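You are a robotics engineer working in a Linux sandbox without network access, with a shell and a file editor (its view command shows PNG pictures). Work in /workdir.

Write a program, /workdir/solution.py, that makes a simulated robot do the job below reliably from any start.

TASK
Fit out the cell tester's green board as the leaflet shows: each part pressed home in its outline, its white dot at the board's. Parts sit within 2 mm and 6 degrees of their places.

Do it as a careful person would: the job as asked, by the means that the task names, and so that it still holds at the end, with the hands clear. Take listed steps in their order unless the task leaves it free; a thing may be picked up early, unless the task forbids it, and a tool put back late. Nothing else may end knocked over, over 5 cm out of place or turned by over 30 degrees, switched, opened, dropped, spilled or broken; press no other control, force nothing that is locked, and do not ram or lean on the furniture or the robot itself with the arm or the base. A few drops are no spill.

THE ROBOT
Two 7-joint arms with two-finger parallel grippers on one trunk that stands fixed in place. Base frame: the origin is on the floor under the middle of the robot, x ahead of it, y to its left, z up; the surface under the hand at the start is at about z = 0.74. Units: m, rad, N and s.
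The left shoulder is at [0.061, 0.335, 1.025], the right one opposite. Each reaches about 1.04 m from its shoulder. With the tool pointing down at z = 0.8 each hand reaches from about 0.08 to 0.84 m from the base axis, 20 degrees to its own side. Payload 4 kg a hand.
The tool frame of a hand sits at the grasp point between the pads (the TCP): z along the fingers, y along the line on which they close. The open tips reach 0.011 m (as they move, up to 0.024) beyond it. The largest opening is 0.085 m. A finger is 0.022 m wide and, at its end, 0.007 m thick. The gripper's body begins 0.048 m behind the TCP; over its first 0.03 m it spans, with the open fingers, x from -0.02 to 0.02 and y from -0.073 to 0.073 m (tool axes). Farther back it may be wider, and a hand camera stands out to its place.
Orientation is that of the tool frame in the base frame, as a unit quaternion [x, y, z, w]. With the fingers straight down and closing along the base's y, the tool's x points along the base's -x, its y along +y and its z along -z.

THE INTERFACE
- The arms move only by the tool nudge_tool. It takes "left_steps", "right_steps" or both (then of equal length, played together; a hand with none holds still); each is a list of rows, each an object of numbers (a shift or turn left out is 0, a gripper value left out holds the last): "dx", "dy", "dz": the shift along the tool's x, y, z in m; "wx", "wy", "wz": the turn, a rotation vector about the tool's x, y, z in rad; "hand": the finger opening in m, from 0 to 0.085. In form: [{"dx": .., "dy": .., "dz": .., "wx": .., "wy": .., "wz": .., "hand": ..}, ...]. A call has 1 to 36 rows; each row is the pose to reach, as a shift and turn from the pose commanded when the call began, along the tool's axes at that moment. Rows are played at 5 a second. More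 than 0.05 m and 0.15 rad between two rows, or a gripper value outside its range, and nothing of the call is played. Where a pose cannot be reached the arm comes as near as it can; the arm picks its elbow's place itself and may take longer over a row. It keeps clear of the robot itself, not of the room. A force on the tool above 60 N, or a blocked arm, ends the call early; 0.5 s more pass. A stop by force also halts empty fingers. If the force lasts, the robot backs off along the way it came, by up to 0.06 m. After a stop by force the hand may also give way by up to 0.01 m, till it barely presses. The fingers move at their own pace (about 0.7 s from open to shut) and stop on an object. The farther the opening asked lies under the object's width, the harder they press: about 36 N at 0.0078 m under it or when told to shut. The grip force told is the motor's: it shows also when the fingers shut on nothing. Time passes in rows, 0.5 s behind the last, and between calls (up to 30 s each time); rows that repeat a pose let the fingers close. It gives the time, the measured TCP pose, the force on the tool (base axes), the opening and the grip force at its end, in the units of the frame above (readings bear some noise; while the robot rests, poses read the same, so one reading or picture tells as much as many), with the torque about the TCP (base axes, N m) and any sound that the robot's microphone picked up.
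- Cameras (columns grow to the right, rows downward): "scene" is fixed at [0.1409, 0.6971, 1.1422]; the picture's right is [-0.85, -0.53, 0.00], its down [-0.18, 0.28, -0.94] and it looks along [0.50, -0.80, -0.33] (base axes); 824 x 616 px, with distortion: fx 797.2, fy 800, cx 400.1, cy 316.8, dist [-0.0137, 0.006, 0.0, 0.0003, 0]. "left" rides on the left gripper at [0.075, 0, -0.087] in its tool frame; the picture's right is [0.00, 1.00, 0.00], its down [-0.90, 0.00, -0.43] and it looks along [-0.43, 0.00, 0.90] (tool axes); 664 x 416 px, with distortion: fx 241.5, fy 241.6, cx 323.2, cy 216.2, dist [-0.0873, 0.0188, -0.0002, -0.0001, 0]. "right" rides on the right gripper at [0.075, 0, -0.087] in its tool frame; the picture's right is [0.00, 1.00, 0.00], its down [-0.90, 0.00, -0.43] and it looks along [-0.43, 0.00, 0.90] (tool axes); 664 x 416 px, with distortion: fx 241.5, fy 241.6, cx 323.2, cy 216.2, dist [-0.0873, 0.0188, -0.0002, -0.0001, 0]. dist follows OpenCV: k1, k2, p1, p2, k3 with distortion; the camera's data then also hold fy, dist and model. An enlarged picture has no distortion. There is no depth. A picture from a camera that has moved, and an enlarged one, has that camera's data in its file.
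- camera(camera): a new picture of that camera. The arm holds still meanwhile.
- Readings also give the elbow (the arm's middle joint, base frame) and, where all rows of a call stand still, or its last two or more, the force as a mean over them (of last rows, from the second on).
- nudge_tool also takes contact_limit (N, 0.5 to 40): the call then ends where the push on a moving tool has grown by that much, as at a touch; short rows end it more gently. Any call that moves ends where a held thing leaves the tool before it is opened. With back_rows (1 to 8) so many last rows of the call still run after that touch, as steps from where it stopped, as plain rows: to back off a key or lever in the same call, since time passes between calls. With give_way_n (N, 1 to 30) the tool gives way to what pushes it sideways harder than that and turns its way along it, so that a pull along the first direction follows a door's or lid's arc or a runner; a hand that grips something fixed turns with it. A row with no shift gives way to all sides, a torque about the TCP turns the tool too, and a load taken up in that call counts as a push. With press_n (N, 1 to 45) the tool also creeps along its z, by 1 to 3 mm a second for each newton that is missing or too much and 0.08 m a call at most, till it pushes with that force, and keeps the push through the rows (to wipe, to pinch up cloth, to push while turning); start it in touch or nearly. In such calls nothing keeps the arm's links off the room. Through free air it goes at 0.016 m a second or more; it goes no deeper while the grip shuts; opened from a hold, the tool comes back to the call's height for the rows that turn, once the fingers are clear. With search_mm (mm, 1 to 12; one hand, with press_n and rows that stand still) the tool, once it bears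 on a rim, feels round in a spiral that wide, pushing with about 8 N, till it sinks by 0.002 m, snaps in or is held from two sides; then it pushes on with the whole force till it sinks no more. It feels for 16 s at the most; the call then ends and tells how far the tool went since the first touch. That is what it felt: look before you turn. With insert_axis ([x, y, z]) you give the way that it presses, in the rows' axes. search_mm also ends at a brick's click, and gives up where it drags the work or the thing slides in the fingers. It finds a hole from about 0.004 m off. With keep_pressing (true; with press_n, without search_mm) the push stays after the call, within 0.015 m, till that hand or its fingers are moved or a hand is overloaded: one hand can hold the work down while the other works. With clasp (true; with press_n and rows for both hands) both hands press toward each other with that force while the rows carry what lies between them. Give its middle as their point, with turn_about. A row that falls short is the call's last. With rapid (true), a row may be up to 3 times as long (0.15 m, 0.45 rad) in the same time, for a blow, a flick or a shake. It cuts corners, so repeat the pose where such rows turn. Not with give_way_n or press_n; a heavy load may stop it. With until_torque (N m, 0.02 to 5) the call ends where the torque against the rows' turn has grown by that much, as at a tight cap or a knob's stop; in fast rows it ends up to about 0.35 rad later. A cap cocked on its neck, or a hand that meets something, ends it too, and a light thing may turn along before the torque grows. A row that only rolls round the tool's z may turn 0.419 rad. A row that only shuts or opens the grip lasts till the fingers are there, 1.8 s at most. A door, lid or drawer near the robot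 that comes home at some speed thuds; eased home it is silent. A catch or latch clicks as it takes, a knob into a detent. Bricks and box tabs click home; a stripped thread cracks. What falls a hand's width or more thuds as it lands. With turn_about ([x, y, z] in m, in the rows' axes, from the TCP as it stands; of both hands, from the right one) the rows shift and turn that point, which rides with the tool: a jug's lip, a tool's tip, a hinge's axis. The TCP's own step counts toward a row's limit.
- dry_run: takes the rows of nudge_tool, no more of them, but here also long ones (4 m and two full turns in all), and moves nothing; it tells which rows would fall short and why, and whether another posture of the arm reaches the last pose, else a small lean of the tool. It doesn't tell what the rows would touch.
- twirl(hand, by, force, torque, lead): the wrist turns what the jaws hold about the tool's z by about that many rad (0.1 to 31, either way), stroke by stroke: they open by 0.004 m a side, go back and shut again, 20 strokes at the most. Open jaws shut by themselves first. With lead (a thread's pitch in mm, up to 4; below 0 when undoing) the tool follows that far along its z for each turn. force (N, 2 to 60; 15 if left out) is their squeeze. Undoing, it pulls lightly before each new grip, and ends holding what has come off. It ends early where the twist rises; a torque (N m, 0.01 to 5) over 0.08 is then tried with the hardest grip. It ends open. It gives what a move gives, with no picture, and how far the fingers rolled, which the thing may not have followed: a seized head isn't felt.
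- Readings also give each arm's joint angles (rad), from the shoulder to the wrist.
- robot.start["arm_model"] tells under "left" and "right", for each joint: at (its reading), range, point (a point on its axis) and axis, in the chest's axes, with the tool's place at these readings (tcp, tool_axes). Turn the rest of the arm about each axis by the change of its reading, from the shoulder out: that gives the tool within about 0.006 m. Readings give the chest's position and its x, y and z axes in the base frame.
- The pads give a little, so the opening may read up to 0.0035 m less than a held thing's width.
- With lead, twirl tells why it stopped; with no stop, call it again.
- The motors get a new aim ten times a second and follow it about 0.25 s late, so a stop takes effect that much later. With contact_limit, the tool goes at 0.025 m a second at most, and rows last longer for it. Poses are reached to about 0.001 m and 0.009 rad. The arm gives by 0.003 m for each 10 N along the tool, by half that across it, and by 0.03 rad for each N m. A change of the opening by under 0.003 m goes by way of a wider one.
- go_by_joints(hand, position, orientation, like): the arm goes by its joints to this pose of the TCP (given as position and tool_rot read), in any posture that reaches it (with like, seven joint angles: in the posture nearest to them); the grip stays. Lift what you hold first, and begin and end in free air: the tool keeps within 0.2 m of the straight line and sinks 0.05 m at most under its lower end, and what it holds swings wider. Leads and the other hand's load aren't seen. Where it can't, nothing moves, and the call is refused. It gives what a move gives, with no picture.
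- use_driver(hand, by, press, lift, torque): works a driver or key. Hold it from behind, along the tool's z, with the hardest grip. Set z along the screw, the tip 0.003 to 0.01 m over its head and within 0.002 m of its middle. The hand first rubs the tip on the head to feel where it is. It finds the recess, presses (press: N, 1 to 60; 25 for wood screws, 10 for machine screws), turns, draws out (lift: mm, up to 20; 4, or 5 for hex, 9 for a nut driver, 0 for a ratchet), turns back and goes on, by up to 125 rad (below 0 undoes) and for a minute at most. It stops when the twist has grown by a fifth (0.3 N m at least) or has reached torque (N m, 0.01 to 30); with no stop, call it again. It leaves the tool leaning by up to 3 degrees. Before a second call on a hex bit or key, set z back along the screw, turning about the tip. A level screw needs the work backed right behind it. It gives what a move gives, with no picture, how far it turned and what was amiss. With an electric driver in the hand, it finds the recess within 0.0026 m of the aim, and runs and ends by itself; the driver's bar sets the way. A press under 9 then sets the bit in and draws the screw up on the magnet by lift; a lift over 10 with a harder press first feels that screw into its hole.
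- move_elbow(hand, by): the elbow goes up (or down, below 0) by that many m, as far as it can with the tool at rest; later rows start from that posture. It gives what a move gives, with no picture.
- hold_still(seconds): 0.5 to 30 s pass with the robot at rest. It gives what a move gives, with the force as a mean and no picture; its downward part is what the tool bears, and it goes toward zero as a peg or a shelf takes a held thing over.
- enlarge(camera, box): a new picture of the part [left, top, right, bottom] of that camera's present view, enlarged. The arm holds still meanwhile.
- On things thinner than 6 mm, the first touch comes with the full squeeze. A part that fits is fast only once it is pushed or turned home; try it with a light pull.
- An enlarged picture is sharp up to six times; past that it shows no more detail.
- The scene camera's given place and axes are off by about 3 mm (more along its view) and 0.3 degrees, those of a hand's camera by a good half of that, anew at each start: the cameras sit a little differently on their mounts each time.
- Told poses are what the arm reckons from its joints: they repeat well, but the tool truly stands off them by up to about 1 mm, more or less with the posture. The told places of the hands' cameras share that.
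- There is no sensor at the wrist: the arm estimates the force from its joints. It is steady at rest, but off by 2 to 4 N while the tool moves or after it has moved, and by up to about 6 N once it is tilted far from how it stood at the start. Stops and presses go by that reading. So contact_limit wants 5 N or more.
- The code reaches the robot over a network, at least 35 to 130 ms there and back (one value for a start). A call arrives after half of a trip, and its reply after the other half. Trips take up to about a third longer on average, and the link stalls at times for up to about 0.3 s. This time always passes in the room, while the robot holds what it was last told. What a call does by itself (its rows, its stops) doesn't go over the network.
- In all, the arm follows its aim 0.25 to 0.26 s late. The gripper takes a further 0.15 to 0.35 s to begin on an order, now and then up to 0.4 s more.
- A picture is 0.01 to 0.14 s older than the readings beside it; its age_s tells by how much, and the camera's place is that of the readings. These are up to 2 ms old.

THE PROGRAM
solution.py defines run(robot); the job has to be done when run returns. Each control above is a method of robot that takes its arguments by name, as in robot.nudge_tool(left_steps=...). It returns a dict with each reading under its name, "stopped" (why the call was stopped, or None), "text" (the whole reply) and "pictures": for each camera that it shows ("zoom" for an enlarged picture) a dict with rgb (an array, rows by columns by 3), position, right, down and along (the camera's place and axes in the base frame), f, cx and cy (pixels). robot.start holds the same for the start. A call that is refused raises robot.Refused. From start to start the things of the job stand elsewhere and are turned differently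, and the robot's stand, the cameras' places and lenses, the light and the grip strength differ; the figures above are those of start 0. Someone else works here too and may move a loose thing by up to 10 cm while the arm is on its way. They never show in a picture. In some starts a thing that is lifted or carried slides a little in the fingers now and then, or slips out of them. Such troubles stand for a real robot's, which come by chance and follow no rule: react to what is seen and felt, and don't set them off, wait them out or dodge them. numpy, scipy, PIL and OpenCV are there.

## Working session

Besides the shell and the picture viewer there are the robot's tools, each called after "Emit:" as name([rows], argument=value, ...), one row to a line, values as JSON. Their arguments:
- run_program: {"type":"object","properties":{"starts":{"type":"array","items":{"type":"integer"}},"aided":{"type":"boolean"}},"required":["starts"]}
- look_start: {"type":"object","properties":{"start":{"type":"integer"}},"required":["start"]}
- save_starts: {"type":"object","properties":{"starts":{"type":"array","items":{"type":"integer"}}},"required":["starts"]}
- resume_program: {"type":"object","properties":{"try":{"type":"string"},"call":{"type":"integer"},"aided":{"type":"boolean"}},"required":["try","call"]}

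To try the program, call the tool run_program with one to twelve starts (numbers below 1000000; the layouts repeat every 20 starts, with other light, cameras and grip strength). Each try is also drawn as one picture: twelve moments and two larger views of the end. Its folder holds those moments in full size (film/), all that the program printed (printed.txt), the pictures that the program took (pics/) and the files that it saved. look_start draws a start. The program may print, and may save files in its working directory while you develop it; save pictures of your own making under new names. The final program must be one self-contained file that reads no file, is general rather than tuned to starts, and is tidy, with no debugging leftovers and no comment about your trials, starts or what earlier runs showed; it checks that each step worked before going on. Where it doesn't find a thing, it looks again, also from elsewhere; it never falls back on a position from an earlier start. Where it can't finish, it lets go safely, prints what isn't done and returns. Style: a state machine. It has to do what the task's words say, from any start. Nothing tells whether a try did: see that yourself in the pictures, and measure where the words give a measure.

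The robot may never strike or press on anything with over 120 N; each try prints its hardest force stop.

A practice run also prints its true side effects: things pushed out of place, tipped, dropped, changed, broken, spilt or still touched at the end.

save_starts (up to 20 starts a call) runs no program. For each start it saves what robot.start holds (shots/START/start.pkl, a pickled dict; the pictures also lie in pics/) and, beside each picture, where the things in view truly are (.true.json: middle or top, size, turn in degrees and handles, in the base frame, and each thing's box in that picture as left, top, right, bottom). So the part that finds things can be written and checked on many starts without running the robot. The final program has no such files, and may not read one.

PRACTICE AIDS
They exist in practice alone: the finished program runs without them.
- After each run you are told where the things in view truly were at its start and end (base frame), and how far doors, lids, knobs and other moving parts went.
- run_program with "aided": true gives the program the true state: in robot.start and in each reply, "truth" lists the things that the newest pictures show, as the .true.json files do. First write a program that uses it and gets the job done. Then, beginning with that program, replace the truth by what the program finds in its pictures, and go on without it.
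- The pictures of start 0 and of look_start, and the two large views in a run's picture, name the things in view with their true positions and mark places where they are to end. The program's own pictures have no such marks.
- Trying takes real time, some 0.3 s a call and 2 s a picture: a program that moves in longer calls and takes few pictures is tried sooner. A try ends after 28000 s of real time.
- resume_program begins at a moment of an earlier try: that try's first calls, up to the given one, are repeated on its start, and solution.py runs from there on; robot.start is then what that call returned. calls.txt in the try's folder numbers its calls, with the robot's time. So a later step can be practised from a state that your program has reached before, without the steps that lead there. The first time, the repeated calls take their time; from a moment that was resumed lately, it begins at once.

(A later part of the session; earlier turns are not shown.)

```bash
cd /workdir; cat src/80_scout* src/60_world*
```

```text
# ---------------------------------------------------------------- looking round

GOOD_EDGES, FAIR_EDGES = 0.68, 0.45
Lead = collections.namedtuple("Lead", "point sight tried")


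def credible(sighting):
    """Tells whether a part is seen where it is expected. Its edges alone may do, as a lamp's glare hides colours."""
    return sighting.edges > GOOD_EDGES or sighting.edges > FAIR_EDGES and sighting.evidence > 0


def from_above(tried=()):
    """A price for lines of sight: steep ones are cheap, unless they have been tried."""
    def wish(sights):
        return 4 * (1 + sights[:, 2]) + sum(3 * ramp(sights @ sight, 0.9, 0.08) for sight in tried)
    return wish


def facing(normal):
    """A price for lines of sight: those are cheap that slant down on an upright face, from either side."""
    return lambda sights: 30 * (sights[:, 2] + 0.83) ** 2 + 3 * (sights @ np.cross(normal, EZ)) ** 2


def along(direction):
    """A price for lines of sight that stray from a direction."""
    return lambda sights: 40 * (1 - sights @ unit(direction))


class Scout:
    """Finds the things on the bench, and keeps the world's model up to date."""

    def __init__(self, link, world, pilot):
        self.link, self.world, self.pilot = link, world, pilot
        self.tiles = {arm: [] for arm in link.arms}

    def station(self, arm, x, y):
        """Takes two wide pictures of the bench from over a place."""
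        level = self.world.level
        self.pilot.travel(arm, arm.within_reach(frame(tool_axes(arm.side * math.pi / 2), (x, y, level + 0.21)), 0.03), 0.06)
        if not arm.calibrated:
            arm.calibrate()
        views = [arm.look(np.array([x + ahead, y - arm.side * 0.025, level]), 0.15) for ahead in (-0.09, 0.13)]
        self.tiles[arm] += views
        arm.gain = colour_gain(self.tiles[arm])
        for view in self.tiles[arm]:
            view.gain = arm.gain
        return views

    def fit_board(self, views):
        """Looks for the green board in some pictures; tells whether it was found."""
        rough = rough_board(views, self.world.board[2, 3])
        starts = [] if rough is None else [rough, rough @ HALF_TURN]
        hold = stiffness(0.01, (1e-5, 1e-5, 0.1))
        fits = [fit(BOARD, start @ frame(None, step), views, (6, 4, 2.5, 1.5, 1, 0.6), hold, others=self.world.part_boxes())
                for start in starts for step in 4 * MM * np.array([EX, -EX, EY, -EY])]
        shares = [edge_share(BOARD, pose, views, self.world.part_boxes()) for pose in fits]
        if max(shares, default=0) < 0.35:
            return False
        self.world.move_board(fits[np.argmax(shares)])
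        return True

    def board_seen(self, arm, views):
        """The board's pose as an arm has it just now, from close pictures."""
        others = self.world.part_boxes() + arm.body.at(arm.pose)[len(arm.shape):]
        hold, prior = stiffness(0.003, 0.01), self.world.board
        middle = views[-1].on_level(np.array(views[-1].rgb.shape[1::-1]) / 2, prior[2, 3])
        for steps in ([(0, 0)], itertools.product((-4, 0, 4), repeat=2)):
            fits = [fit(BOARD, shifted(prior, np.array([*step, 0]) * MM), views, (3, 2, 1.4, 1, 0.6, 0.4), hold, prior, others, middle)
                    for step in steps]
            share, k = max((edge_share(BOARD, pose, views, others), k) for k, pose in enumerate(fits))
            if share > FAIR_EDGES:
                return fits[k]
        self.fit_board([self.look_at(prior[:3, 3], 0.2, from_above(), 0.33)])
        raise Trouble("the board is not where it was")

    def visit_board(self, point, distance, *radii):
        """Takes close pictures of a place on the board. Gives the arm, the pictures and the board's pose in them."""
        arm, pose = self.pilot.vantage(point, distance, facing(self.world.board[:3, 1]))
        self.pilot.travel(arm, pose)
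        views = [arm.look(point, radius) for radius in radii]
        return arm, views, self.board_seen(arm, views)

    def survey(self, shift=0.0):
        """Takes pictures of the whole bench, and finds the board, the trays and the leaflet in them."""
        x, y = self.world.board[:2, 3]
        views = [view for arm in self.link.arms for aside in (0.03, 0.21, 0.39)
                 for view in self.station(arm, x - 0.03 - shift, y + arm.side * (aside + shift))]
        found = self.fit_board(views)
        self.world.trays = find_trays(views, self.world.level)
        self.world.leaflet = find_leaflet(views, self.world.board, self.world.level)
        return views if found else []

    def spots(self, chart, kind, on_board):
        """The places in a chart where a part of this kind may lie, each with its promise and a line of sight."""
        world = self.world
        known, least = world.lookalikes(kind), 0.08 if on_board else 0.25
        if kind.name == "card":
            known, least = known + world.sockets(), 0.015
        return [(promise, point, unit(point - chart.view.eye) - 0.3 * EZ) for promise, point in chart.spots(kind, known, least)
                if world.over_board(point) == (chart.z > world.board[2, 3])]

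    def leads(self, views, kinds, on_board):
        """For each kind, the places in some pictures where such a part may lie, the most promising first."""
        world = self.world
        spots, leads = ({kind: [] for kind in kinds} for _ in range(2))
        for view, z in itertools.product(views, (world.level + 0.012, world.board[2, 3] + 0.009)[:1 + on_board]):
            chart = Chart(view, z)
            for kind in kinds:
                spots[kind] += self.spots(chart, kind, on_board)
        for kind, found in leads.items():
            if kind.name == "card" and len(views) > 2:
                spots[kind] += [(0.0, apply(holder, kind.middle), 0.5 * EX - EZ) for holder in world.holders(kind)]
            for _, point, sight in sorted(spots[kind], key=lambda spot: -spot[0]):
                if world.leaflet.distances(point).min() > 0.014 and all(np.linalg.norm(point - lead.point) > 0.018 for lead in found):
                    found.append(Lead(point, sight, []))
        return leads

    def explained(self, kind, point):
        """Tells whether something that is known already, and may be taken for a part of this kind, lies at a place."""
        known = self.world.lookalikes(kind)
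        if kind.colour in ("black", "grey"):
            known = self.world.part_boxes() + BOARD.solid[:-2].at(self.world.board).grown(-2 * MM)
        return known.distances(point).min(initial=1.0) < 0.004

    def find_parts(self, views, kinds, on_board=False):
        """Examines the likely places in some pictures till no part of these kinds is missing."""
        leads = self.leads(views, [kind for kind in kinds if self.world.missing(kind) > 0], on_board)
        for _ in range(9):
            due = []
            for kind, queue in leads.items():
                queue[:] = [lead for lead in queue if not self.explained(kind, lead.point)]
                due += [(kind, queue.pop(0)) for _ in queue[:max(self.world.missing(kind), 0)]]
            for kind, lead in sorted(due, key=lambda entry: entry[1].point[1]):
                if not self.explained(kind, lead.point) and self.examine(kind, lead):
                    leads[kind].insert(len(lead.tried) - 1, lead)

    def look_at(self, point, radius, wish, distance=0.22):
        arm, pose = self.pilot.vantage(point, distance, wish)
        self.pilot.travel(arm, pose)
        return arm.look(point, radius)

    def refit_trays(self, view, point):
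        """Notes where the trays stand whose rims a close picture shows near a point."""
        world = self.world
        others, hold = world.part_boxes() + BOARD.solid.at(world.board), stiffness((0.003, 0.003, 1e-6), (1e-5, 1e-5, 0.005))
        for k, (tray, prior) in enumerate(world.trays):
            if abs((abs(apply(inverse(prior), point)[:2]) - tray.solid.halves[0, :2]).max()) < 0.03:
                fits = [fit(tray, prior @ frame(None, np.array([*step, 0]) * MM), [view], (3, 2, 1.4, 1, 0.6), hold, prior, others, point)
                        for step in itertools.product((0, -6, 6), repeat=2)]
                share, j = max((edge_share(tray, pose, [view], others) - 10 * gap(pose, prior)[0], j) for j, pose in enumerate(fits))
                if share > FAIR_EDGES:
                    world.trays[k] = tray, fits[j]

    def surroundings(self, point, part=None):
        return (self.world.part_boxes(part) + self.world.sockets()).near(point, 0.08)

    def sighting(self, kind, view, point, part=None):
        """The likeliest pose of a part near a point in a picture."""
        self.refit_trays(view, point)
        others, known, found = self.surroundings(point, part), self.world.lookalikes(kind, part), []
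        for holder in self.world.holders(kind):
            if kind.name == "card" and np.linalg.norm(holder[:2, 3] - point[:2]) < 0.02:
                found += standing_card(view, holder, others)
        if max((sighting.edges for sighting in found), default=0) < FAIR_EDGES:
            aim = view.on_level(view.project(point)[0], max(self.world.floor(point) + 0.009, self.world.level + 0.012))
            spots = [spot for _, spot in Chart(view, aim[2]).spots(kind, known, 0.15) if np.linalg.norm(spot - aim) < 0.02]
            found += recognise(kind, view, min(spots, key=lambda spot: np.linalg.norm(spot - aim), default=aim), others)
        fresh = [sighting for sighting in found if not self.seen_twice(kind, sighting.pose, view, part)]
        return max(fresh, key=lambda sighting: sighting.evidence, default=Sighting(found[0].pose, -math.inf, 0.0, 0.0))

    def seen_twice(self, kind, pose, view, part):
        """Tells whether a pose shows in a picture where another known part of that kind does."""
        sight = unit(apply(pose, kind.middle) - view.eye)
        twins = [other for other in self.world.parts if other.kind is kind and other is not part]
        return any(np.linalg.norm(np.cross(other.middle - view.eye, sight)) < 0.5 * kind.radius for other in twins)

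    def resting_pose(self, kind, sighting, view, part=None):
        """The pose of a sighted part, set down on what is under it, and level unless it leans on something."""
        pose = self.world.rested(kind, sighting.pose, view.eye)
        if self.world.unsupported(kind, pose, part):
            flat = turned(pose, turn_vector(levelled(pose[:3, :3]) @ pose[:3, :3].T), apply(pose, kind.middle))
            flat = refine(kind, flat, view, (1.4, 1, 0.6, 0.4), 0.002)
            if judge(kind, flat, view)[1] > sighting.edges - 0.15:
                return self.world.rested(kind, flat, view.eye)
        return pose

    def examine(self, kind, lead):
        """Looks closely at a place, along a line of sight not yet tried, and notes a part that lies there.

        Tells whether the place is worth another look.
        """
        point, sight, tried = lead
        view = self.look_at(point, kind.radius + 0.022, along(sight) if kind.name == "card" and not tried else from_above(tried))
        tried.append(unit(point - view.eye))
        best = self.sighting(kind, view, point)
        if best.evidence > 0 and best.edges > (GOOD_EDGES - 0.05 * len(tried) if best.colour > 0.4 else 0.85):
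            self.world.note(Part(kind, self.resting_pose(kind, best, view), best.edges))
            return False
        return len(tried) < 3 and best.edges > 0.25 and best.colour > 0.4

    def confirm(self, arm, part):
        """Looks at a part from where the arm is and notes its pose; tells whether it is still there."""
        kind, others = part.kind, self.surroundings(part.middle, part)
        view = arm.look(part.middle, kind.radius + 0.018)
        best = self.sighting(kind, view, part.middle, part)
        again = likeliest(kind, [refine(kind, part.pose, view, (2.5, 1.5, 1, 0.6, 0.4), others=others)], view, others)
        if again.evidence > 0.95 * best.evidence or part.clarity > best.edges and again.edges > best.edges - 0.08:
            best, part.clarity = again, max(part.clarity, again.edges)
        else:
            part.clarity = best.edges
        if not credible(best):
            return False
        pose = self.resting_pose(kind, best, view, part)
        alike = kind.twin(pose, part.pose, kind.likeness(pose))
        shift, angle = gap(alike, part.pose)
        part.sure = kind.likeness(pose) == kind.symmetry or part.sure and shift < 0.005 and angle < 0.2
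        part.pose = right_way_round(kind, alike, view)
        return True

    def find_dot(self, part):
        """Looks from low down at the top of a part that lies on its side, to see at which end its dot is."""
        kind = part.kind
        view = self.look_at(part.middle, kind.radius + 0.006, along(-part.pose[:3, 2] - 0.8 * EZ), 0.17)
        if dot_evidence(kind, refine(kind, part.pose, view, (3, 2, 1.2, 0.8), 0.03), view) < 0:
            part.pose = part.pose @ HALF_TURN
        part.sure = True

    def find_pins(self, arm):
        """Shows a round part's underside to the other hand's camera, to see how it is turned in the hand."""
        kind = arm.load.kind
        self.pilot.travel(arm, self.pilot.showing(arm))
        pose = arm.pose @ arm.held
        viewer, place = self.pilot.vantage(apply(pose, -3 * MM * EZ), 0.17, along(pose[:3, 2]), arm)
        self.pilot.travel(viewer, place, alone=False)
        seen = pin_bearing(kind, pose, viewer.look(pose[:3, 3], kind.radius + 0.005))
        viewer.go(back(viewer.aim, 0.03))
        if seen is None:
            raise Trouble(f"the pins of the {kind.name} are not seen")
        spin = inverse(pose) @ kind.twin(pose, seen, 0)
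        arm.held, arm.taken, arm.load.sure = arm.held @ spin, arm.taken @ spin, True

    def search(self, kind, point, on_board=False):
        """Looks for a missing part round a place, and failing that over the whole bench."""
        self.find_parts([self.look_at(point, 0.14, from_above(), 0.3)], [kind], on_board)
        if on_board and self.world.missing(kind) > 0:
            aside = -math.copysign(0.7, point[1]) * EY
            self.find_parts([self.look_at(point, 0.14, along(slant - EZ), 0.3) for slant in (0.7 * EX, aside)], [kind], on_board)
        for shift in (0.0, 0.06):
            if self.world.missing(kind) > 0:
                self.find_parts(self.survey(shift), [kind], on_board or shift > 0)

    def in_slot(self, slot, view, board):
        """How high over its seat a slot's part stands in a picture, or None if it is not seen there."""
        kind, others = slot.kind, self.world.part_boxes(slot.part)
        seat = board @ inverse(self.world.board) @ slot.part.pose
        hold = stiffness((0.1 * MM, 0.1 * MM, 0.003), 0.01)
        fits = [fit(kind.shape, shifted(seat, height * MM * EZ), [view], (1.4, 1, 0.6, 0.4), hold, others=others) for height in (-1, 1, 3, 5, 7)]
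        best = likeliest(kind, fits, view, others + BOARD.solid[:-2].at(board).near(seat[:3, 3], 0.03))
        offset = best.pose[:3, 3] - seat[:3, 3]
        there = credible(best) and math.hypot(*offset[:2]) < 0.003 and kind.angle(best.pose, seat) < 0.25
        return offset[2] if there else None


# ---------------------------------------------------------------- the bench as the robot knows it

class Part:
    """A part that has been found. It is sure once its turn about its own axis has been seen.

    clarity is the share of its edges that the clearest picture of its present pose has shown.
    """

    def __init__(self, kind, pose, clarity=0.0):
        self.kind, self.pose, self.clarity = kind, pose, clarity
        self.sure = kind.likeness(pose) == kind.symmetry
        self.seated = False
        self.troubles = 0

    @property
    def middle(self):
        return apply(self.pose, self.kind.middle)


class Slot:
    """A place on the board."""

    def __init__(self, name, x, y):
        self.kind = KINDS[name]
        self.local = frame(None, np.array([x, y, SOCKET_HEIGHT]) * MM)
        self.lead_in = (SHAFT_TOP - SOCKET_HEIGHT if name == "knob" else 6) * MM
        self.part = None
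        self.begun = self.snapped = False
        self.steps = self.troubles = self.passes = self.rests = self.shoves = self.pushes = 0
        self.tried = []
        self.bias = np.zeros(3)
        self.done = False


class World:
    def __init__(self, board):
        self.board = board
        self.trays = []
        self.leaflet = Boxes()
        self.parts = []
        self.slots = [Slot(*entry) for entry in LEAFLET]

    @property
    def level(self):
        return self.board[2, 3] - BOARD_HEIGHT

    def note(self, part):
        """Adds a part that has been found. A smaller one that was seen in the same place was a piece of it."""
        boxes = part.kind.boxes.at(part.pose)
        self.parts = [other for other in self.parts
                      if other.seated or other.kind.radius > 0.8 * part.kind.radius or boxes.distances(other.middle).min() > 0.004]
        self.parts.append(part)

    def move_board(self, pose):
        for part in self.parts:
            if part.seated:
                part.pose = pose @ inverse(self.board) @ part.pose
        self.board = pose

    def raise_level(self, height):
        """Takes everything on the bench to stand so much higher than was thought."""
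        self.board = shifted(self.board, height * EZ)
        self.trays = [(tray, shifted(pose, height * EZ)) for tray, pose in self.trays]
        for part in self.parts:
            part.pose = shifted(part.pose, height * EZ)

    def furniture(self):
        boxes = Boxes(frame(None, (0.9, 0, self.level - 0.05)), (0.65, 1.2, 0.05)) + self.leaflet + BOARD.solid.at(self.board)
        return sum((tray.solid.at(pose) for tray, pose in self.trays), boxes)

    def part_boxes(self, without=None):
        return sum((part.kind.boxes.at(part.pose) for part in self.parts if part is not without), Boxes())

    def lookalikes(self, kind, without=None):
        """The boxes of the known parts that have a kind's colour."""
        return sum((part.kind.boxes.at(part.pose) for part in self.parts if part is not without and part.kind.colour == kind.colour), Boxes())

    def obstacles(self, without=None):
        return self.furniture() + self.part_boxes(without)

    def free_spot(self, without=None):
        """A place on the table in front of the board with room round it."""
        x, y = self.board[:2, 3]
        spots = np.array([(x - ahead, y + aside, self.level + 0.02) for ahead in (0.135, 0.165) for aside in np.arange(-0.2, 0.21, 0.02)])
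        room = self.obstacles(without)[1:].distances(spots).min(1)
        return spots[np.argmin(abs(spots[:, 1]) - spots[:, 0] + 20 * np.maximum(0.05 - room, 0))]

    def loose(self, kind):
        return [part for part in self.parts if part.kind is kind and not part.seated]

    def missing(self, kind):
        return sum(slot.kind is kind and not slot.part for slot in self.slots) - len(self.loose(kind))

    def seats(self, slot):
        """The poses in which a part sits right in a slot."""
        count = slot.kind.symmetry or 12
        return [self.board @ slot.local @ frame(turn(EZ * 2 * math.pi * k / count)) for k in range(count)]

    def holders(self, kind):
        """The poses of a part that stands in one of the trays' holders for its kind."""
        return [pose @ frame(None, np.array([x, y, SOCKET_HEIGHT + 1]) * MM) for tray, pose in self.trays
                for name, (x, y) in zip(TRAY_KINDS[TRAYS.index(tray)], TRAY_SPOTS) if name == kind.name]

    def on_bench(self, points):
        """Tells which points lie on the part of the table that the hands work on."""
        x, y = np.moveaxis(points - self.board[:3, 3], -1, 0)[:2]
        return (x > -0.21) & (x < 0.2) & (abs(y) < 0.48)

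    def over_board(self, points, margin=0.0):
        return (abs(apply(inverse(self.board), points)[..., :2]) < np.array([110, 75]) * MM - margin).all(-1)

    def floor(self, points, margin=0.0):
        """The height of the table, tray or board under each of some points; their rims count only inside a margin."""
        heights = self.level + BOARD_HEIGHT * self.over_board(points, margin)
        for _, tray in self.trays:
            heights = heights + TRAY_HEIGHT * (abs(apply(inverse(tray), points)[..., :2]) < np.array([110, 95]) * MM - margin).all(-1)
        return heights

    def sockets(self):
        """What stands up from the board and the trays."""
        return sum((tray.solid[1:].at(pose) for tray, pose in self.trays), BOARD.solid[:-2].at(self.board))

    def unsupported(self, kind, pose, without=None):
        """Tells whether a pose leans although nothing is there to lean on."""
        corners = apply(pose, kind.corners)
        even = np.ptp([self.floor(corners, margin) for margin in (-0.004, 0.004)]) < MM
        things = self.sockets() + self.part_boxes(without) + BOARD.solid[-1:].at(self.board) + self.leaflet
        return leaning(kind, pose) and even and kind.boxes.room(pose, things)[0] > 2 * MM

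    def rested(self, kind, pose, eye):
        """A sighted pose, moved along the line of sight till the part rests on the table, a tray or the board.

        A part that is seen well above them, as on a socket, stays as it is.
        """
        if any(gap(kind.twin(pose, holder), holder)[0] < 0.005 for holder in self.holders(kind) if kind.name == "card"):
            return pose
        ray = apply(pose, kind.middle) - eye
        steps = np.linspace(-0.06, 0.06, 241)
        tried = apply(pose, kind.corners) + steps[:, None, None] * ray
        heights = (tried[..., 2] - self.floor(tried, 0.004)).min(1)
        best = np.argmin(abs(heights) + 0.1 * abs(steps * ray[2]))
        lowered = shifted(pose, steps[best] * ray)
        room, before = kind.boxes.room([lowered, pose], self.sockets() + BOARD.solid[-1:].at(self.board))
        return pose if abs(heights[best]) > MM or room < min(before, 0) - 1.5 * MM else lowered
```

```bash
cd /workdir; cat dev/harness.py; ls runs | tail -12; grep -n -i "joint\|held up\|found no way" runs/022_start17/log.txt | cut -c1-260 | head -40
```

```text
# ================= dev harness =================
import pickle as _pk, time as _tm, traceback as _tb
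_F=open('log.txt','w',buffering=1); _V=[]; _S={'job':None,'t':0,'n':0,'state':''}
def _log(*a): print(f"{_S['t']:6.1f} #{_S['n']}",*a,file=_F)
def _f(v,k=1,d=1): return '['+' '.join(f'{x*k:.{d}f}' for x in np.ravel(v))+']'
def _rel(P): return _f(P[:3,3],1e3)+_f(turn_vector(P[:3,:3]),1/DEG)
_call=Link.call
def _lcall(self,c,**k):
    if _S['t']>_LIMIT: raise KeyboardInterrupt('time')
    r=_call(self,c,**k); _S['t']=r.get('t',_S['t']); _S['n']+=1
    if r.get('truth'): _S['truth']=r['truth']
    if c not in('enlarge','hold_still'):
        ex=[l for l in r['text'].split('\n') if l and not l.startswith(('left_','right_','chest','t:','left joints','right joints'))]
        opt={a:b for a,b in k.items() if not a.endswith('_steps') and a!='insert_axis'}
        a=[x for x in self.arms if x.name+'_steps' in k or k.get('hand')==x.name][0]
        if opt or ex or r.get('stopped') or _S['state'] in('enter','push'):
            _log('   ',c[:5],a.name[0],opt,'pos',_f(a.pose[:3,3],1e3),'F',_f(a.force),'w',f'{a.width*1e3:.1f}',('TOUCH' if 'as much as was asked' in r['stopped'] else r['stopped']) if r.get('stopped') else '',' | '.join(l for l in ex if not l.startswith('stopped'))[:300])
        if a.reading('elbow')[2]<1.0: _log('    low elbow',a.name,a.reading('elbow'))
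    return r
Link.call=_lcall
_would=Arm.would_reach
def _w(self,poses):
    r=_would(self,poses); _S['n']+=1
    if not r:
        st=math.ceil(len(poses)/34); _S['n']+=1
        try: _log('    ',len(poses),self.link.robot.dry_run(**{f"{self.name}_steps": self.rows(poses[::-1][::st][::-1])})['text'][:400].replace('\n',' | '))
        except Exception as e: _log('    refused',e)
    if not r: _log('    dry-run short',self.name,_f(poses[-1][:3,3],1e3),_f(self.posture(poses[-1]),1,2),self.reading('joint angles'))
    return r
Arm.would_reach=_w
_look=Arm.look
def _lk(self,point,radius):
    v=_look(self,point,radius); v.n=len(_V)
    _V.append(dict(pose=v.pose,f=v.f,centre=v.centre,jpg=cv2.imencode('.jpg',v.rgb[...,::-1],[1,97,cv2.IMWRITE_JPEG_SAMPLING_FACTOR,cv2.IMWRITE_JPEG_SAMPLING_FACTOR_444])[1],cover=(v.cover.poses,v.cover.halves),gain=v.gain,arm=self.name,tool=self.pose,width=self.width,state=_S['state'],t=_S['t'],call=_S['n'],point=point,items=[],truth=_S.get('truth')))
    _S['view']=v
    return v
Arm.look=_lk
def _item(view,name,pose): _V[view.n]['items'].append((name,pose))
def _wrap(cls,name,after):
    fn=getattr(cls,name)
    @functools.wraps(fn)
    def w(self,*a,**k):
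        t=_tm.process_time(); r=fn(self,*a,**k); after(self,r,_tm.process_time()-t,*a,**k); return r
    setattr(cls,name,w)
def _tilt(P): return f'tilt {math.degrees(math.acos(np.clip(P[2,2],-1,1))):.0f}'
def _a_sight(self,r,dt,kind,view,point,part=None):
    b=r; _item(view,kind.name,b.pose); _log(f'    v{view.n} sight {kind.name} ev {b.evidence:.0f} e {b.edges:.2f} c {b.colour:.2f} at',_f(apply(b.pose,kind.middle),1e3),_tilt(b.pose),f'{dt:.1f}s')
_wrap(Scout,'sighting',_a_sight)
_wrap(Scout,'confirm',lambda s,r,dt,arm,part:_log('    now',r,_f(part.middle,1e3),_tilt(part.pose),f'{part.clarity:.2f}'))
_rt=Scout.refit_trays
def _r(self,view,point):
    old=[p for _,p in self.world.trays]; _rt(self,view,point)
    for o,(t,p) in zip(old,self.world.trays):
        _item(view,TRAYS.index(t),p)
        if o is not p: _log(f'    v{view.n} tray',_f(apply(p@inverse(o),point)-point,1e3),f'{gap(o,p)[1]/DEG:.1f}','>',_f(p[:2,3],1e3))
Scout.refit_trays=_r
def _a_board(self,r,dt,arm,views):
    for v in views: _item(v,'board',r)
    _log(f'    v{views[-1].n} board',_rel(inverse(self.world.board)@r),f'{edge_share(BOARD,r,views,self.world.part_boxes()+arm.body.at(arm.pose)[len(arm.shape):]):.2f}')
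_wrap(Scout,'board_seen',_a_board)
def _a_turn(self,r,dt,part): _item(_S['view'],part.kind.name,part.pose); _log(f'    v{_S["view"].n} turn',_f(part.pose[:3,0],1,2))
_wrap(Scout,'find_dot',_a_turn)
_pb=pin_bearing
def pin_bearing(kind,pose,view):
    r=_pb(kind,pose,view); _item(view,kind.name,pose if r is None else r); _V[view.n]['prior']=pose
    _log(f'    v{view.n} pins','NONE' if r is None else _rel(inverse(pose)@r)+' e %.2f'%judge(kind,r,view)[1]); return r
_wrap(Scout,'survey',lambda s,r,dt,*a:_log('    board',_rel(s.world.board),'trays',len(s.world.trays),'cal',[a.calibrated for a in s.link.arms],f'{dt:.0f}s'))
_mh=Job.measure_hold
def _m(self,arm):
    old=arm.held
    try: v,sl=_mh(self,arm)
    except Trouble: _item(_S['view'],self.part.kind.name,arm.pose@old); _log(f'    v{_S["view"].n} hold failed'); raise
    P=arm.pose@arm.held; _item(v,self.part.kind.name,P); m=self.part.kind.middle
    _log(f'    v{v.n} hold d',_f(apply(arm.held,m)-apply(old,m),1e3),_f(turn_vector(arm.held[:3,:3]@old[:3,:3].T),1/DEG),'e %.2f c %.2f'%judge(self.part.kind,P,v)[1:],'SLID' if sl else '','free' if arm.taken is arm.held else ''); return v,sl
Job.measure_hold=_m
def _gd(g):
    T=g.poses[0]; ax='x' if abs(T[0,1])>0.9 else 'y' if abs(T[1,1])>0.9 else 'r'
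    return f'{ax}{np.degrees(np.arccos(np.clip(-T[2,2],-1,1))):.0f}@'+_f(apply(T,(0,0,tip_reach(g.widths[0]))),1e3,0)
def _a_plan(self,p,dt,*a,**k):
    _log('    plan',f'{p.arm.name[0]} {type(p.way).__name__} {p.cost:.1f} {_gd(p.grasp)}'+(' > '+_gd(p.way.grasp) if isinstance(p.way,Handover) else '') if p.grasp else f'{p.arm.name[0]} Shove {p.cost:.1f} push@'+_f(p.way.stroke,1e3,0) if p.arm else 'none',f'{dt:.1f}s')
_wrap(Planner,'from_table',_a_plan); _wrap(Planner,'from_hand',_a_plan)
def _state(name):
    fn=getattr(Job,name)
    @functools.wraps(fn)
    def w(self):
        _S['state']=name; _S['job']=self
        if name!='choose': _log(name.upper(),self.slot.kind.name+str(self.world.slots.index(self.slot)) if self.slot else '')
        try: r=fn(self)
        except Exception as e: _log('!!!',type(e).__name__,e); raise
        if name=='survey' and _ONLY:
            for k,s in enumerate(self.world.slots): s.steps=0 if k in _ONLY else MOST_STEPS+1
        if name=='choose' and self.slot and self.world.slots.index(self.slot)>=_STOP: return self.finish
        return r
    setattr(Job,name,w)
for _n in ('survey','choose','approach','pick','inspect','hand_over','set_down','align','press','verify','recover','put_aside','finish','push','check','search','shove','enter','show'):
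    if hasattr(Job,_n): _state(_n)
_lg=Job.let_go
def _l(self,arm,pose):
    _log('    release at',_rel(inverse(pose)@arm.pose@arm.held),'F',_f(arm.force)); _lg(self,arm,pose)
Job.let_go=_l
_STOP=99; _ONLY=None; _LIMIT=2300
_run=run
def run(robot):
    try: _run(robot)
    except (Exception,KeyboardInterrupt): _log(_tb.format_exc()); print('CRASH',_tb.format_exc()[-300:])
    _pk.dump(_V,open('views.pkl','wb'))
    import resource; _log('rss',resource.getrusage(0).ru_maxrss//1000,'cpu',round(_tm.process_time()))
    j=_S['job']; print('done',sum(s.done for s in j.world.slots),'t',_S['t'])

_st=Arm.settle
def _s(self,pose,tolerance,**o):
    n=_S['n']; e0=(self.pose[:3,3]-pose[:3,3]); r=_st(self,pose,tolerance,**o)
    if np.min(tolerance)<0.001: _log('    settle',_f(e0,1e3),'->',_f(self.pose[:3,3]-pose[:3,3],1e3),f'{gap(self.pose,pose)[1]/DEG:.1f}deg',_S['n']-n,'calls')
    return r
Arm.settle=_s

def _a_slot(self,r,dt,slot,view,board):
    seat=board@inverse(self.world.board)@slot.part.pose; P=shifted(seat,(r or 0)*EZ); _item(view,slot.kind.name,P)
    _log(f'    v{view.n} seen',slot.kind.name,'NONE' if r is None else f'{r*1e3:.1f}')
_wrap(Scout,'in_slot',_a_slot)
_bd=Job.bear_down
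def _b(self,arm,way,force):
    prof=[]; lift=arm.lift; z=lambda P:(P@arm.held-self.seat)[2,3]*1e3 if arm.load else (apply(P,tip_reach(0)*EZ)-apply(self.seat,self.slot.kind.flat))[2]*1e3
    x0=arm.pose[:2,3].copy()
    def l(*a,**k):
        n=self.link.snaps; r=lift(*a,**k); prof.append(f'{z(arm.pose):.1f}/{arm.force[2]:.0f}'+'*'*(self.link.snaps-n)); return r
    prof.append(f'{z(arm.pose):.1f}/{arm.force[2]:.0f}'); arm.lift=l
    try: r=_bd(self,arm,way,force)
    finally: del arm.lift
    if len(prof)>1: _log('    profile',' '.join(prof),'xy',_f(arm.pose[:2,3]-x0,1e3),'F',_f(arm.force,1,0)); return r
Job.bear_down=_b

_DROP=0.0; _DROPK=(); _BACK=0.05; _DROPPED=set(); _al=Job.align
@functools.wraps(_al)
def _a(self):
    k=self.world.slots.index(self.slot); arm=self.arm
    rng=np.random.default_rng(int(self.link.robot.start['pictures']['scene']['rgb'].sum())+k)
    if k not in _DROPPED and rng.random()<(1 if k in _DROPK else _DROP):
        _DROPPED.add(k)
        self.pilot.travel(arm,shifted(self.plan.way.seat,np.array([-rng.uniform(0,_BACK),rng.uniform(-0.03,0.03),0.055]))@inverse(arm.held))
        arm.grip(arm.width+0.01); arm.grip(0.0); _log('!!! Trouble DROPPED')
        raise Trouble('dropped '+self.slot.kind.name)
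    return _al(self)
Job.align=_a
021_start13
021_start15
021_start2
021_start3
021_start5
021_start8
022_start13
022_start15
022_start17
022_start2
022_start5
022_start9
247: 726.3 #538 !!! Trouble the right arm was held up on its way
291: 828.6 #612 !!! Trouble the left arm was held up on its way
512:1396.5 #1046      46 left hand would fall short: row 16, 17, 18, 19, 20, 21, 22, 23 (row 16: joint 1 at its end (1 is at the shoulder); short by 0.004 m and 0.175 rad; another posture of the arm reaches the last pose)
514:1396.5 #1048      46 left hand would fall short: row 16, 17, 18, 19, 20, 21, 22, 23 (row 16: joint 1 at its end (1 is at the shoulder); short by 0.004 m and 0.122 rad; another posture of the arm reaches the last pose)
516:1396.5 #1050      46 left hand would fall short: row 15, 16, 17, 18, 19, 20, 21, 22, 23 (row 15: joint 1 at its end (1 is at the shoulder); short by 0.006 m and 0.192 rad; another posture of the arm reaches the last pose)
518:1396.5 #1052      46 left hand would fall short: row 16, 17, 18, 19, 20, 21, 22, 23 (row 16: joint 1 at its end (1 is at the shoulder); short by 0.006 m and 0.122 rad; another posture of the arm reaches the last pose)
520:1396.5 #1054      46 left hand would fall short: row 16, 17, 18, 19, 20, 21, 22, 23 (row 16: joint 1 at its end (1 is at the shoulder); short by 0.014 m and 0.175 rad; another posture of the arm reaches the last pose)
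522:1401.7 #1056 !!! Refused it found no way there; nothing moved
528:1406.5 #1064      40 left hand would fall short: row 17, 18, 19, 20 (row 17: joint 1 at its end (1 is at the shoulder); short by 0.037 m and 0.262 rad; another posture of the arm reaches the last pose)
530:1406.5 #1066      40 left hand would fall short: row 17, 18, 19, 20 (row 17: joint 1 at its end (1 is at the shoulder); short by 0.04 m and 0.262 rad; another posture of the arm reaches the last pose)
532:1406.5 #1068      40 left hand would fall short: row 17, 18, 19, 20 (row 17: joint 1 at its end (1 is at the shoulder); short by 0.037 m and 0.262 rad; another posture of the arm reaches the last pose)
534:1415.5 #1071     nudge l {} pos [507.4 36.9 872.1] F [0.4 0.5 -0.3] w 18.9  left hand out of reach, approached as far as the arm can: row 8 (row 8: joint 1 at its end (1 is at the shoulder); short by 0.024 m and 0.14 rad)
535:1417.7 #1073 !!! Trouble the left arm was held up on its way
539:1421.0 #1077     nudge l {} pos [508.2 36.5 870.2] F [0.3 1.4 -0.1] w 18.9  left hand out of reach, approached as far as the arm can: row 1 (row 1: joint 1 at its end (1 is at the shoulder); short by 0.04 m and 0.0 rad)
540:1422.1 #1078 !!! Trouble the left arm was held up on its way
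546:1425.8 #1085      11 left hand would fall short: row 3, 4, 5, 6, 7, 8, 9, 10, 11 (row 3: joint 1 at its end (1 is at the shoulder); short by 0.019 m and 0.105 rad; another posture of the arm reaches the last pose)
548:1425.8 #1087      11 left hand would fall short: row 3, 4, 5, 6, 7, 8, 9, 10, 11 (row 3: joint 1 at its end (1 is at the shoulder); short by 0.018 m and 0.105 rad; another posture of the arm reaches the last pose)
550:1425.8 #1089      11 left hand would fall short: row 3, 4, 5, 6, 7, 8, 9, 10, 11 (row 3: joint 1 at its end (1 is at the shoulder); short by 0.041 m and 0.105 rad; another posture of the arm reaches the last pose)
552:1425.8 #1091      13 left hand would fall short: row 3, 4, 5, 6, 7, 8, 9, 10, 11, 12, 13 (row 3: joint 1 at its end (1 is at the shoulder); short by 0.033 m and 0.105 rad; another posture of the arm reaches the last pose)
554:1425.8 #1093      16 left hand would fall short: row 3, 4, 5, 6, 7, 8, 9, 10, 11, 12, 13, 14, 15, 16 (row 3: joint 1 at its end (1 is at the shoulder); short by 0.031 m and 0.052 rad; another posture of the arm reaches the last pose)
```

```bash
cd /workdir; sed -n 470,620p runs/022_start17/log.txt | grep -v "would fall short" | cut -c1-200; ls runs/022_start17; head -c 1500 runs/022_start17/calls.txt
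```

```text
1259.9 #937     settle [0.1 0.9 -0.4] -> [0.1 -0.5 -0.3] 0.1deg 3 calls
1261.6 #938     nudge r {'contact_limit': 6.0} pos [515.1 -14.7 765.5] F [0.3 -0.5 1.3] w 32.9  
1265.5 #941 INSPECT fuse13
1267.6 #944     v127 hold d [-0.8 0.1 -0.4] [-0.5 0.1 0.5] e 0.81 c 0.90  
1267.6 #944     plan r Handover 7.5 x75@[0 2 -8] > x15@[0 -5 9] 0.4s
1267.6 #944 HAND_OVER fuse13
1273.8 #949     v128 hold d [-0.0 -0.0 -0.1] [0.1 -0.0 0.0] e 0.88 c 0.89  
1289.9 #963     settle [0.1 -0.1 1.1] -> [0.2 -0.1 -0.2] 0.4deg 6 calls
1291.7 #964     nudge l {'contact_limit': 9.0} pos [535.1 16.6 836.2] F [0.7 1.0 -1.0] w 29.7  
1292.7 #965     settle [-0.1 0.6 0.1] -> [-0.1 0.6 0.2] 0.4deg 1 calls
1297.0 #968 INSPECT fuse13
1298.1 #970     v130 hold d [0.6 -0.1 -0.9] [0.2 5.5 0.5] e 0.89 c 0.41  free
1298.1 #970     plan l Seating 1.2 x20@[0 -6 9] 0.0s
1307.7 #974     nudge l {} pos [556.2 -22.7 853.1] F [0.4 1.8 -1.5] w 0.0 stopped in row 23 (left hand): the held thing left the tool; the commanded pose is now the measured one 
1308.8 #975 RECOVER fuse13
1311.4 #978 SEARCH fuse13
1336.0 #997     v134 sight fuse ev 230 e 0.89 c 1.00 at [487.6 -23.2 740.7] tilt 81 0.6s
1336.0 #997 APPROACH fuse13
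1336.0 #997     plan r Handover 8.1 x90@[0 2 -7] > x0@[0 0 7] 1.1s
1342.6 #1002     v135 sight fuse ev 227 e 0.87 c 0.94 at [487.2 -22.9 742.6] tilt 84 0.6s
1342.6 #1002     now True [487.1 -23.9 744.5] tilt 84 0.89
1342.6 #1002     plan r Handover 10.2 x75@[-0 -1 -7] > x15@[0 -5 9] 1.1s
1346.6 #1005     v136 sight fuse ev 237 e 0.86 c 0.97 at [487.5 -22.8 742.6] tilt 83 0.6s
1346.6 #1005     now True [487.4 -23.8 745.0] tilt 90 0.89
1346.6 #1005 PICK fuse13
1350.2 #1008     settle [0.5 -0.3 0.5] -> [0.1 -0.1 -0.0] 0.3deg 2 calls
1352.0 #1009     nudge r {'contact_limit': 9.0} pos [486.6 -27.6 769.3] F [-2.1 -0.4 2.6] w 32.9  
1354.9 #1012     nudge r {'contact_limit': 9.0} pos [487.5 -28.3 769.3] F [-2.1 -0.6 1.1] w 32.9  
1357.0 #1014     settle [-0.6 0.3 -0.6] -> [0.2 -0.1 -0.2] 0.3deg 5 calls
1358.8 #1015     nudge r {'contact_limit': 6.0} pos [487.2 -27.8 766.6] F [-0.3 -1.5 -0.1] w 32.9  
1362.9 #1018 INSPECT fuse13
1365.0 #1021     v137 hold d [-0.5 0.0 -0.2] [-0.5 0.0 0.8] e 0.84 c 0.86  
1365.0 #1021     plan r Handover 6.5 x75@[0 2 -7] > x15@[0 -5 9] 0.4s
1365.0 #1021 HAND_OVER fuse13
1371.1 #1026     v138 hold d [-0.0 -0.0 -0.1] [0.1 0.0 -0.1] e 0.87 c 0.89  
1383.9 #1035     settle [0.2 0.1 -0.0] -> [0.3 0.2 0.2] 0.4deg 1 calls
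1385.9 #1036     nudge l {'contact_limit': 9.0} pos [535.3 15.6 835.4] F [1.9 1.0 -1.4] w 30.1  
1387.0 #1037     settle [-0.2 -0.6 -0.0] -> [-0.3 -0.4 0.1] 0.4deg 1 calls
1391.0 #1040 INSPECT fuse13
1392.1 #1042     v140 hold d [0.6 -0.0 -0.3] [0.1 5.1 0.1] e 0.91 c 0.41  free
1392.1 #1042     plan l Seating 1.2 x20@[0 -6 9] 0.0s
1392.1 #1042 ALIGN fuse13
1396.5 #1046     dry-run short left [594.0 -65.1 816.4] [0.59 0.72 0.36 2.15] [2.841, -0.965, 2.398, 1.74, -0.405, 0.492, -1.368]
1396.5 #1048     dry-run short left [594.0 -65.1 816.4] [0.59 0.72 0.36 2.15] [2.841, -0.965, 2.398, 1.74, -0.405, 0.492, -1.368]
1396.5 #1050     dry-run short left [594.0 -65.1 816.4] [0.59 0.72 0.36 2.15] [2.841, -0.965, 2.398, 1.74, -0.405, 0.492, -1.368]
1396.5 #1052     dry-run short left [594.0 -65.1 816.4] [0.59 0.72 0.36 2.15] [2.841, -0.965, 2.398, 1.74, -0.405, 0.492, -1.368]
1396.5 #1054     dry-run short left [594.0 -65.1 816.4] [0.59 0.72 0.36 2.15] [2.841, -0.965, 2.398, 1.74, -0.405, 0.492, -1.368]
1401.7 #1056 !!! Refused it found no way there; nothing moved
1401.7 #1056 RECOVER fuse13
1405.4 #1060 INSPECT fuse13
1406.5 #1062     v141 hold d [0.1 -0.0 0.0] [0.0 -0.1 0.3] e 0.76 c 0.93  
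1406.5 #1062     plan l Seating 1.2 x20@[0 -6 9] 0.0s
1406.5 #1062 ALIGN fuse13
1406.5 #1064     dry-run short left [594.1 -65.1 816.5] [0.59 0.72 0.36 2.15] [1.953, -0.208, 2.581, 1.93, 0.124, 1.044, -0.791]
1406.5 #1066     dry-run short left [594.1 -65.1 816.5] [0.59 0.72 0.36 2.15] [1.953, -0.208, 2.581, 1.93, 0.124, 1.044, -0.791]
1406.5 #1068     dry-run short left [594.1 -65.1 816.5] [0.59 0.72 0.36 2.15] [1.953, -0.208, 2.581, 1.93, 0.124, 1.044, -0.791]
1415.5 #1071     nudge l {} pos [507.4 36.9 872.1] F [0.4 0.5 -0.3] w 18.9  left hand out of reach, approached as far as the arm can: row 8 (row 8: joint 1 at its end (1 is at the shoulder); short by 
1417.7 #1073 !!! Trouble the left arm was held up on its way
1417.7 #1073 RECOVER fuse13
1420.3 #1076 PUT_ASIDE fuse13
1420.3 #1076 SET_DOWN fuse13
1421.0 #1077     nudge l {} pos [508.2 36.5 870.2] F [0.3 1.4 -0.1] w 18.9  left hand out of reach, approached as far as the arm can: row 1 (row 1: joint 1 at its end (1 is at the shoulder); short by 
1422.1 #1078 !!! Trouble the left arm was held up on its way
1422.1 #1078 RECOVER fuse13
1424.7 #1081 INSPECT fuse13
1425.8 #1083     v142 hold d [-0.1 0.0 -0.0] [0.0 0.2 -0.2] e 0.81 c 0.90  
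1425.8 #1083     plan l Seating 1.2 x20@[0 -6 9] 0.0s
1425.8 #1083 ALIGN fuse13
1425.8 #1085     dry-run short left [593.9 -65.1 816.4] [0.59 0.72 0.37 2.14] [3.061, -1.178, 1.602, 1.756, 1.484, 1.497, 0.703]
1425.8 #1087     dry-run short left [593.9 -65.1 816.4] [0.59 0.72 0.37 2.14] [3.061, -1.178, 1.602, 1.756, 1.484, 1.497, 0.703]
1425.8 #1089     dry-run short left [593.9 -65.1 816.4] [0.59 0.72 0.37 2.14] [3.061, -1.178, 1.602, 1.756, 1.484, 1.497, 0.703]
1425.8 #1091     dry-run short left [593.9 -65.1 816.4] [0.59 0.72 0.37 2.14] [3.061, -1.178, 1.602, 1.756, 1.484, 1.497, 0.703]
1425.8 #1093     dry-run short left [593.9 -65.1 816.4] [0.59 0.72 0.37 2.14] [3.061, -1.178, 1.602, 1.756, 1.484, 1.497, 0.703]
1437.6 #1096     go_by l {'hand': 'left', 'position': [np.float64(0.3406), np.float64(0.5402), np.float64(0.9715)], 'orientation': [np.float64(1.0), np.float64(-6.123233995736766e-17), np.float64(0.0)
1447.0 #1102     v143 hold d [-0.0 -0.0 -0.0] [-0.1 0.1 0.1] e 0.81 c 0.72  
1447.0 #1103     v144 board [1.1 -0.1 -0.0][0.0 -0.1 0.2] 0.78
1452.8 #1108     settle [0.2 1.5 4.6] -> [0.0 -0.2 0.1] 0.3deg 5 calls
1452.8 #1109     v145 hold d [0.0 0.0 0.0] [0.0 -0.2 -0.2] e 0.85 c 0.75  
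1452.8 #1110     v146 board [1.2 -0.3 -0.2][0.0 -0.1 0.2] 0.76
1452.8 #1110     settle [0.1 -0.0 0.2] -> [0.1 -0.0 0.2] 0.3deg 0 calls
1452.8 #1110 ENTER fuse13
1455.2 #1111     nudge l {'contact_limit': 6.0} pos [593.7 -67.2 807.9] F [-0.7 3.2 3.2] w 18.9  
1455.9 #1112     nudge l {} pos [593.7 -67.1 807.9] F [0.0 1.5 2.5] w 18.9  
1456.7 #1113     nudge l {} pos [593.7 -67.1 807.7] F [-0.3 1.7 3.5] w 18.9  
1457.5 #1114     nudge l {} pos [593.9 -67.2 807.2] F [-2.6 2.4 5.7] w 18.9  
1458.2 #1115     nudge l {} pos [593.8 -67.1 806.7] F [-3.0 1.9 7.2] w 18.9  
1459.0 #1116     nudge l {} pos [593.9 -66.9 806.4] F [-2.9 1.9 6.7] w 18.9  
1459.8 #1117     nudge l {} pos [593.9 -66.9 806.1] F [-3.0 2.3 7.4] w 18.9  
1460.5 #1118     nudge l {} pos [593.9 -67.1 805.6] F [-3.6 3.1 8.8] w 18.9  
1461.6 #1119     profile 4.7/3 4.7/2 4.5/4 4.0/6 3.5/7 3.2/7 2.9/7 2.4/9 xy [0.2 0.1] F [-4 3 9]
1461.6 #1119 PRESS fuse13
1463.1 #1121     nudge l {} pos [594.2 -66.7 803.0] F [-3.2 3.7 7.7] w 18.9  heard: snap
1464.2 #1122     profile 2.3/9 1.9/10 -0.2/8* xy [0.3 0.4] F [-4 4 8]
1465.1 #1123     release at [-1.7 -0.3 -0.4][-0.1 0.2 0.1] F [-1.0 1.1 0.4]
1468.0 #1125 VERIFY fuse13
1472.9 #1131     v148 board [1.2 -0.0 -0.1][0.0 -0.1 0.1] 0.78
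1472.9 #1131     v147 seen fuse -0.1
1472.9 #1131 CHECK fuse13
1481.8 #1136     v149 board [0.8 0.8 0.2][0.2 0.0 0.2] 0.80
1481.8 #1137     v150 seen radio -0.4
1481.8 #1138     v151 seen display NONE
1481.8 #1139     v152 seen card -0.5
1481.8 #1140     v153 seen card 0.4
1481.8 #1141     v154 seen card 0.4
1481.8 #1142     v155 seen card 0.5
1481.8 #1143     v156 seen fuse 0.5
1481.8 #1143 VERIFY display2
1490.1 #1148     v158 board [1.8 -0.6 0.0][-0.0 -0.2 0.1] 0.86
1490.1 #1148     v157 seen display NONE
1490.1 #1148 PUSH display2
1493.5 #1150     nudge l {} pos [636.6 -138.7 818.1] F [-0.6 -0.9 1.2] w 0.0  
1496.4 #1153     nudge l {} pos [635.3 -138.0 815.0] F [0.2 0.2 -2.0] w 0.0  
1499.2 #1156     nudge l {} pos [636.1 -136.6 814.7] F [0.1 0.0 -1.3] w 0.0  
1500.3 #1157     settle [0.5 0.1 -0.8] -> [0.6 0.2 0.2] 0.2deg 5 calls
1502.9 #1158     nudge l {'contact_limit': 6.0} pos [636.0 -136.9 803.6] F [-0.5 1.4 0.2] w 0.0 TOUCH 
1504.8 #1160     nudge l {} pos [635.5 -136.6 803.6] F [1.0 1.4 0.2] w 0.0  
1505.5 #1161     nudge l {} pos [635.4 -136.9 803.4] F [0.3 2.1 1.5] w 0.0  
1506.3 #1162     nudge l {} pos [635.4 -137.0 803.3] F [-0.1 2.6 2.9] w 0.0  
1507.0 #1163     nudge l {} pos [635.4 -137.1 803.2] F [-0.6 2.9 4.1] w 0.0  
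1507.8 #1164     nudge l {} pos [635.5 -137.1 803.1] F [-1.2 2.7 5.3] w 0.0  
1508.6 #1165     nudge l {} pos [635.5 -137.1 803.0] F [-1.3 2.7 5.5] w 0.0  
1509.4 #1166     nudge l {} pos [635.6 -137.1 802.8] F [-1.5 3.4 6.8] w 0.0  
1510.1 #1167     nudge l {} pos [635.5 -137.1 802.5] F [-2.3 3.6 8.8] w 0.0  
1510.9 #1168     nudge l {} pos [635.5 -137.0 802.2] F [-3.4 3.8 10.0] w 0.0  
1511.7 #1169     nudge l {} pos [635.4 -137.0 802.1] F [-2.4 2.6 10.2] w 0.0  
1512.4 #1170     nudge l {} pos [635.4 -137.0 802.0] F [-2.4 2.6 10.1] w 0.0  
1513.2 #1171     nudge l {} pos [635.3 -137.1 801.8] F [-2.7 2.7 11.1] w 0.0  
1514.0 #1172     nudge l {} pos [635.3 -137.1 801.7] F [-3.7 2.4 12.5] w 0.0  
1514.7 #1173     nudge l {} pos [635.3 -136.9 801.7] F [-3.7 3.9 13.6] w 0.0  
1515.5 #1174     nudge l {} pos [635.3 -136.9 801.6] F [-5.0 4.0 15.0] w 0.0  
1516.2 #1175     nudge l {} pos [635.3 -137.0 801.5] F [-5.7 4.4 15.7] w 0.0  
1517.0 #1176     nudge l {} pos [635.3 -137.0 801.5] F [-5.8 4.4 15.8] w 0.0  
1517.8 #1177     nudge l {} pos [635.4 -137.0 801.4] F [-6.5 4.8 17.2] w 0.0  
1518.5 #1178     nudge l {} pos [635.4 -137.0 801.3] F [-6.9 5.2 18.2] w 0.0  
1519.3 #1179     nudge l {} pos [635.4 -137.3 800.8] F [-6.9 5.8 19.3] w 0.0  
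1521.5 #1181     profile 3.0/-0 3.0/0 2.8/2 2.7/3 2.6/4 2.5/5 2.4/6 2.3/7 2.0/9 1.7/10 1.6/10 1.5/10 1.3/11 1.2/12 1.2/14 1.1/15 1.0/16 1.0/16 0.9/17 0.8/18 0.3/19 xy [-0.6 -0.4] F [-6 6 18]
1522.9 #1182     nudge l {} pos [634.7 -135.3 813.6] F [-0.6 -0.2 -2.3] w 0.0  
1522.9 #1182 VERIFY display2
calls.txt
film
film.png
log.txt
pics
printed.txt
solution.py
views.pkl
1 1.8 s dry_run
2 7.2 s nudge_tool
3 8.5 s nudge_tool
4 8.6 s dry_run
5 13.0 s nudge_tool
6 14.1 s hold_still
7 14.1 s enlarge
8 14.5 s enlarge
9 14.6 s enlarge
10 14.7 s dry_run
11 17.1 s nudge_tool
12 18.1 s hold_still
13 18.2 s enlarge
14 18.3 s enlarge
15 18.4 s dry_run
16 20.8 s nudge_tool
17 21.9 s hold_still
18 21.9 s enlarge
19 22.0 s enlarge
20 22.2 s dry_run
21 26.8 s nudge_tool
22 27.8 s hold_still
23 28.9 s hold_still
24 29.0 s enlarge
25 29.4 s enlarge
26 29.4 s enlarge
27 29.6 s dry_run
28 31.9 s nudge_tool
29 33.0 s hold_still
30 33.1 s enlarge
31 33.1 s enlarge
32 33.3 s dry_run
33 35.7 s nudge_tool
34 36.7 s hold_still
35 36.8 s enlarge
36 36.9 s enlarge
37 60.3 s dry_run
38 64.0 s nudge_tool
39 65.1 s hold_still
40 65.2 s enlarge
41 81.4 s dry_run
42 85.0 s nudge_tool
43 86.1 s hold_still
44 87.1 s hold_still
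45 87.2 s enlarge
46 88.6 s dry_run
47 91.2 s nudge_tool
48 92.2 s hold_still
49 93.3 s hold_still
50 93.3 s enlarge
51 95.4 s dry_run
52 98.0 s nudge_tool
53 99.0 s hold_still
54 100.1 s hold_still
55 100.2 s enlarge
56 103.7 s nudge_tool
57 104.7 s hold_still
58 105.8 s hold_still
59 105.9 s enlarge
60 108.2 s dry_run
61 112.1 s nudge_tool
62 113.2 s hold_still
63 114.4 s hold_still
64 114.5 s enlarge
65 117.5 s dry_run
66 119.5 s nudge_tool
67 120.5 s hold_still
68 120.6 s enlarge
69 122.3 s dry_run
70 124.2 s nudge_tool
71 125.3 s hold_still
72 125.4 s enlarge
73 127.5 s dry_run
74 131.2 s nudge_tool
75 131.3 s dry_run
76 133.5 s nudge_tool
77 134.5
```

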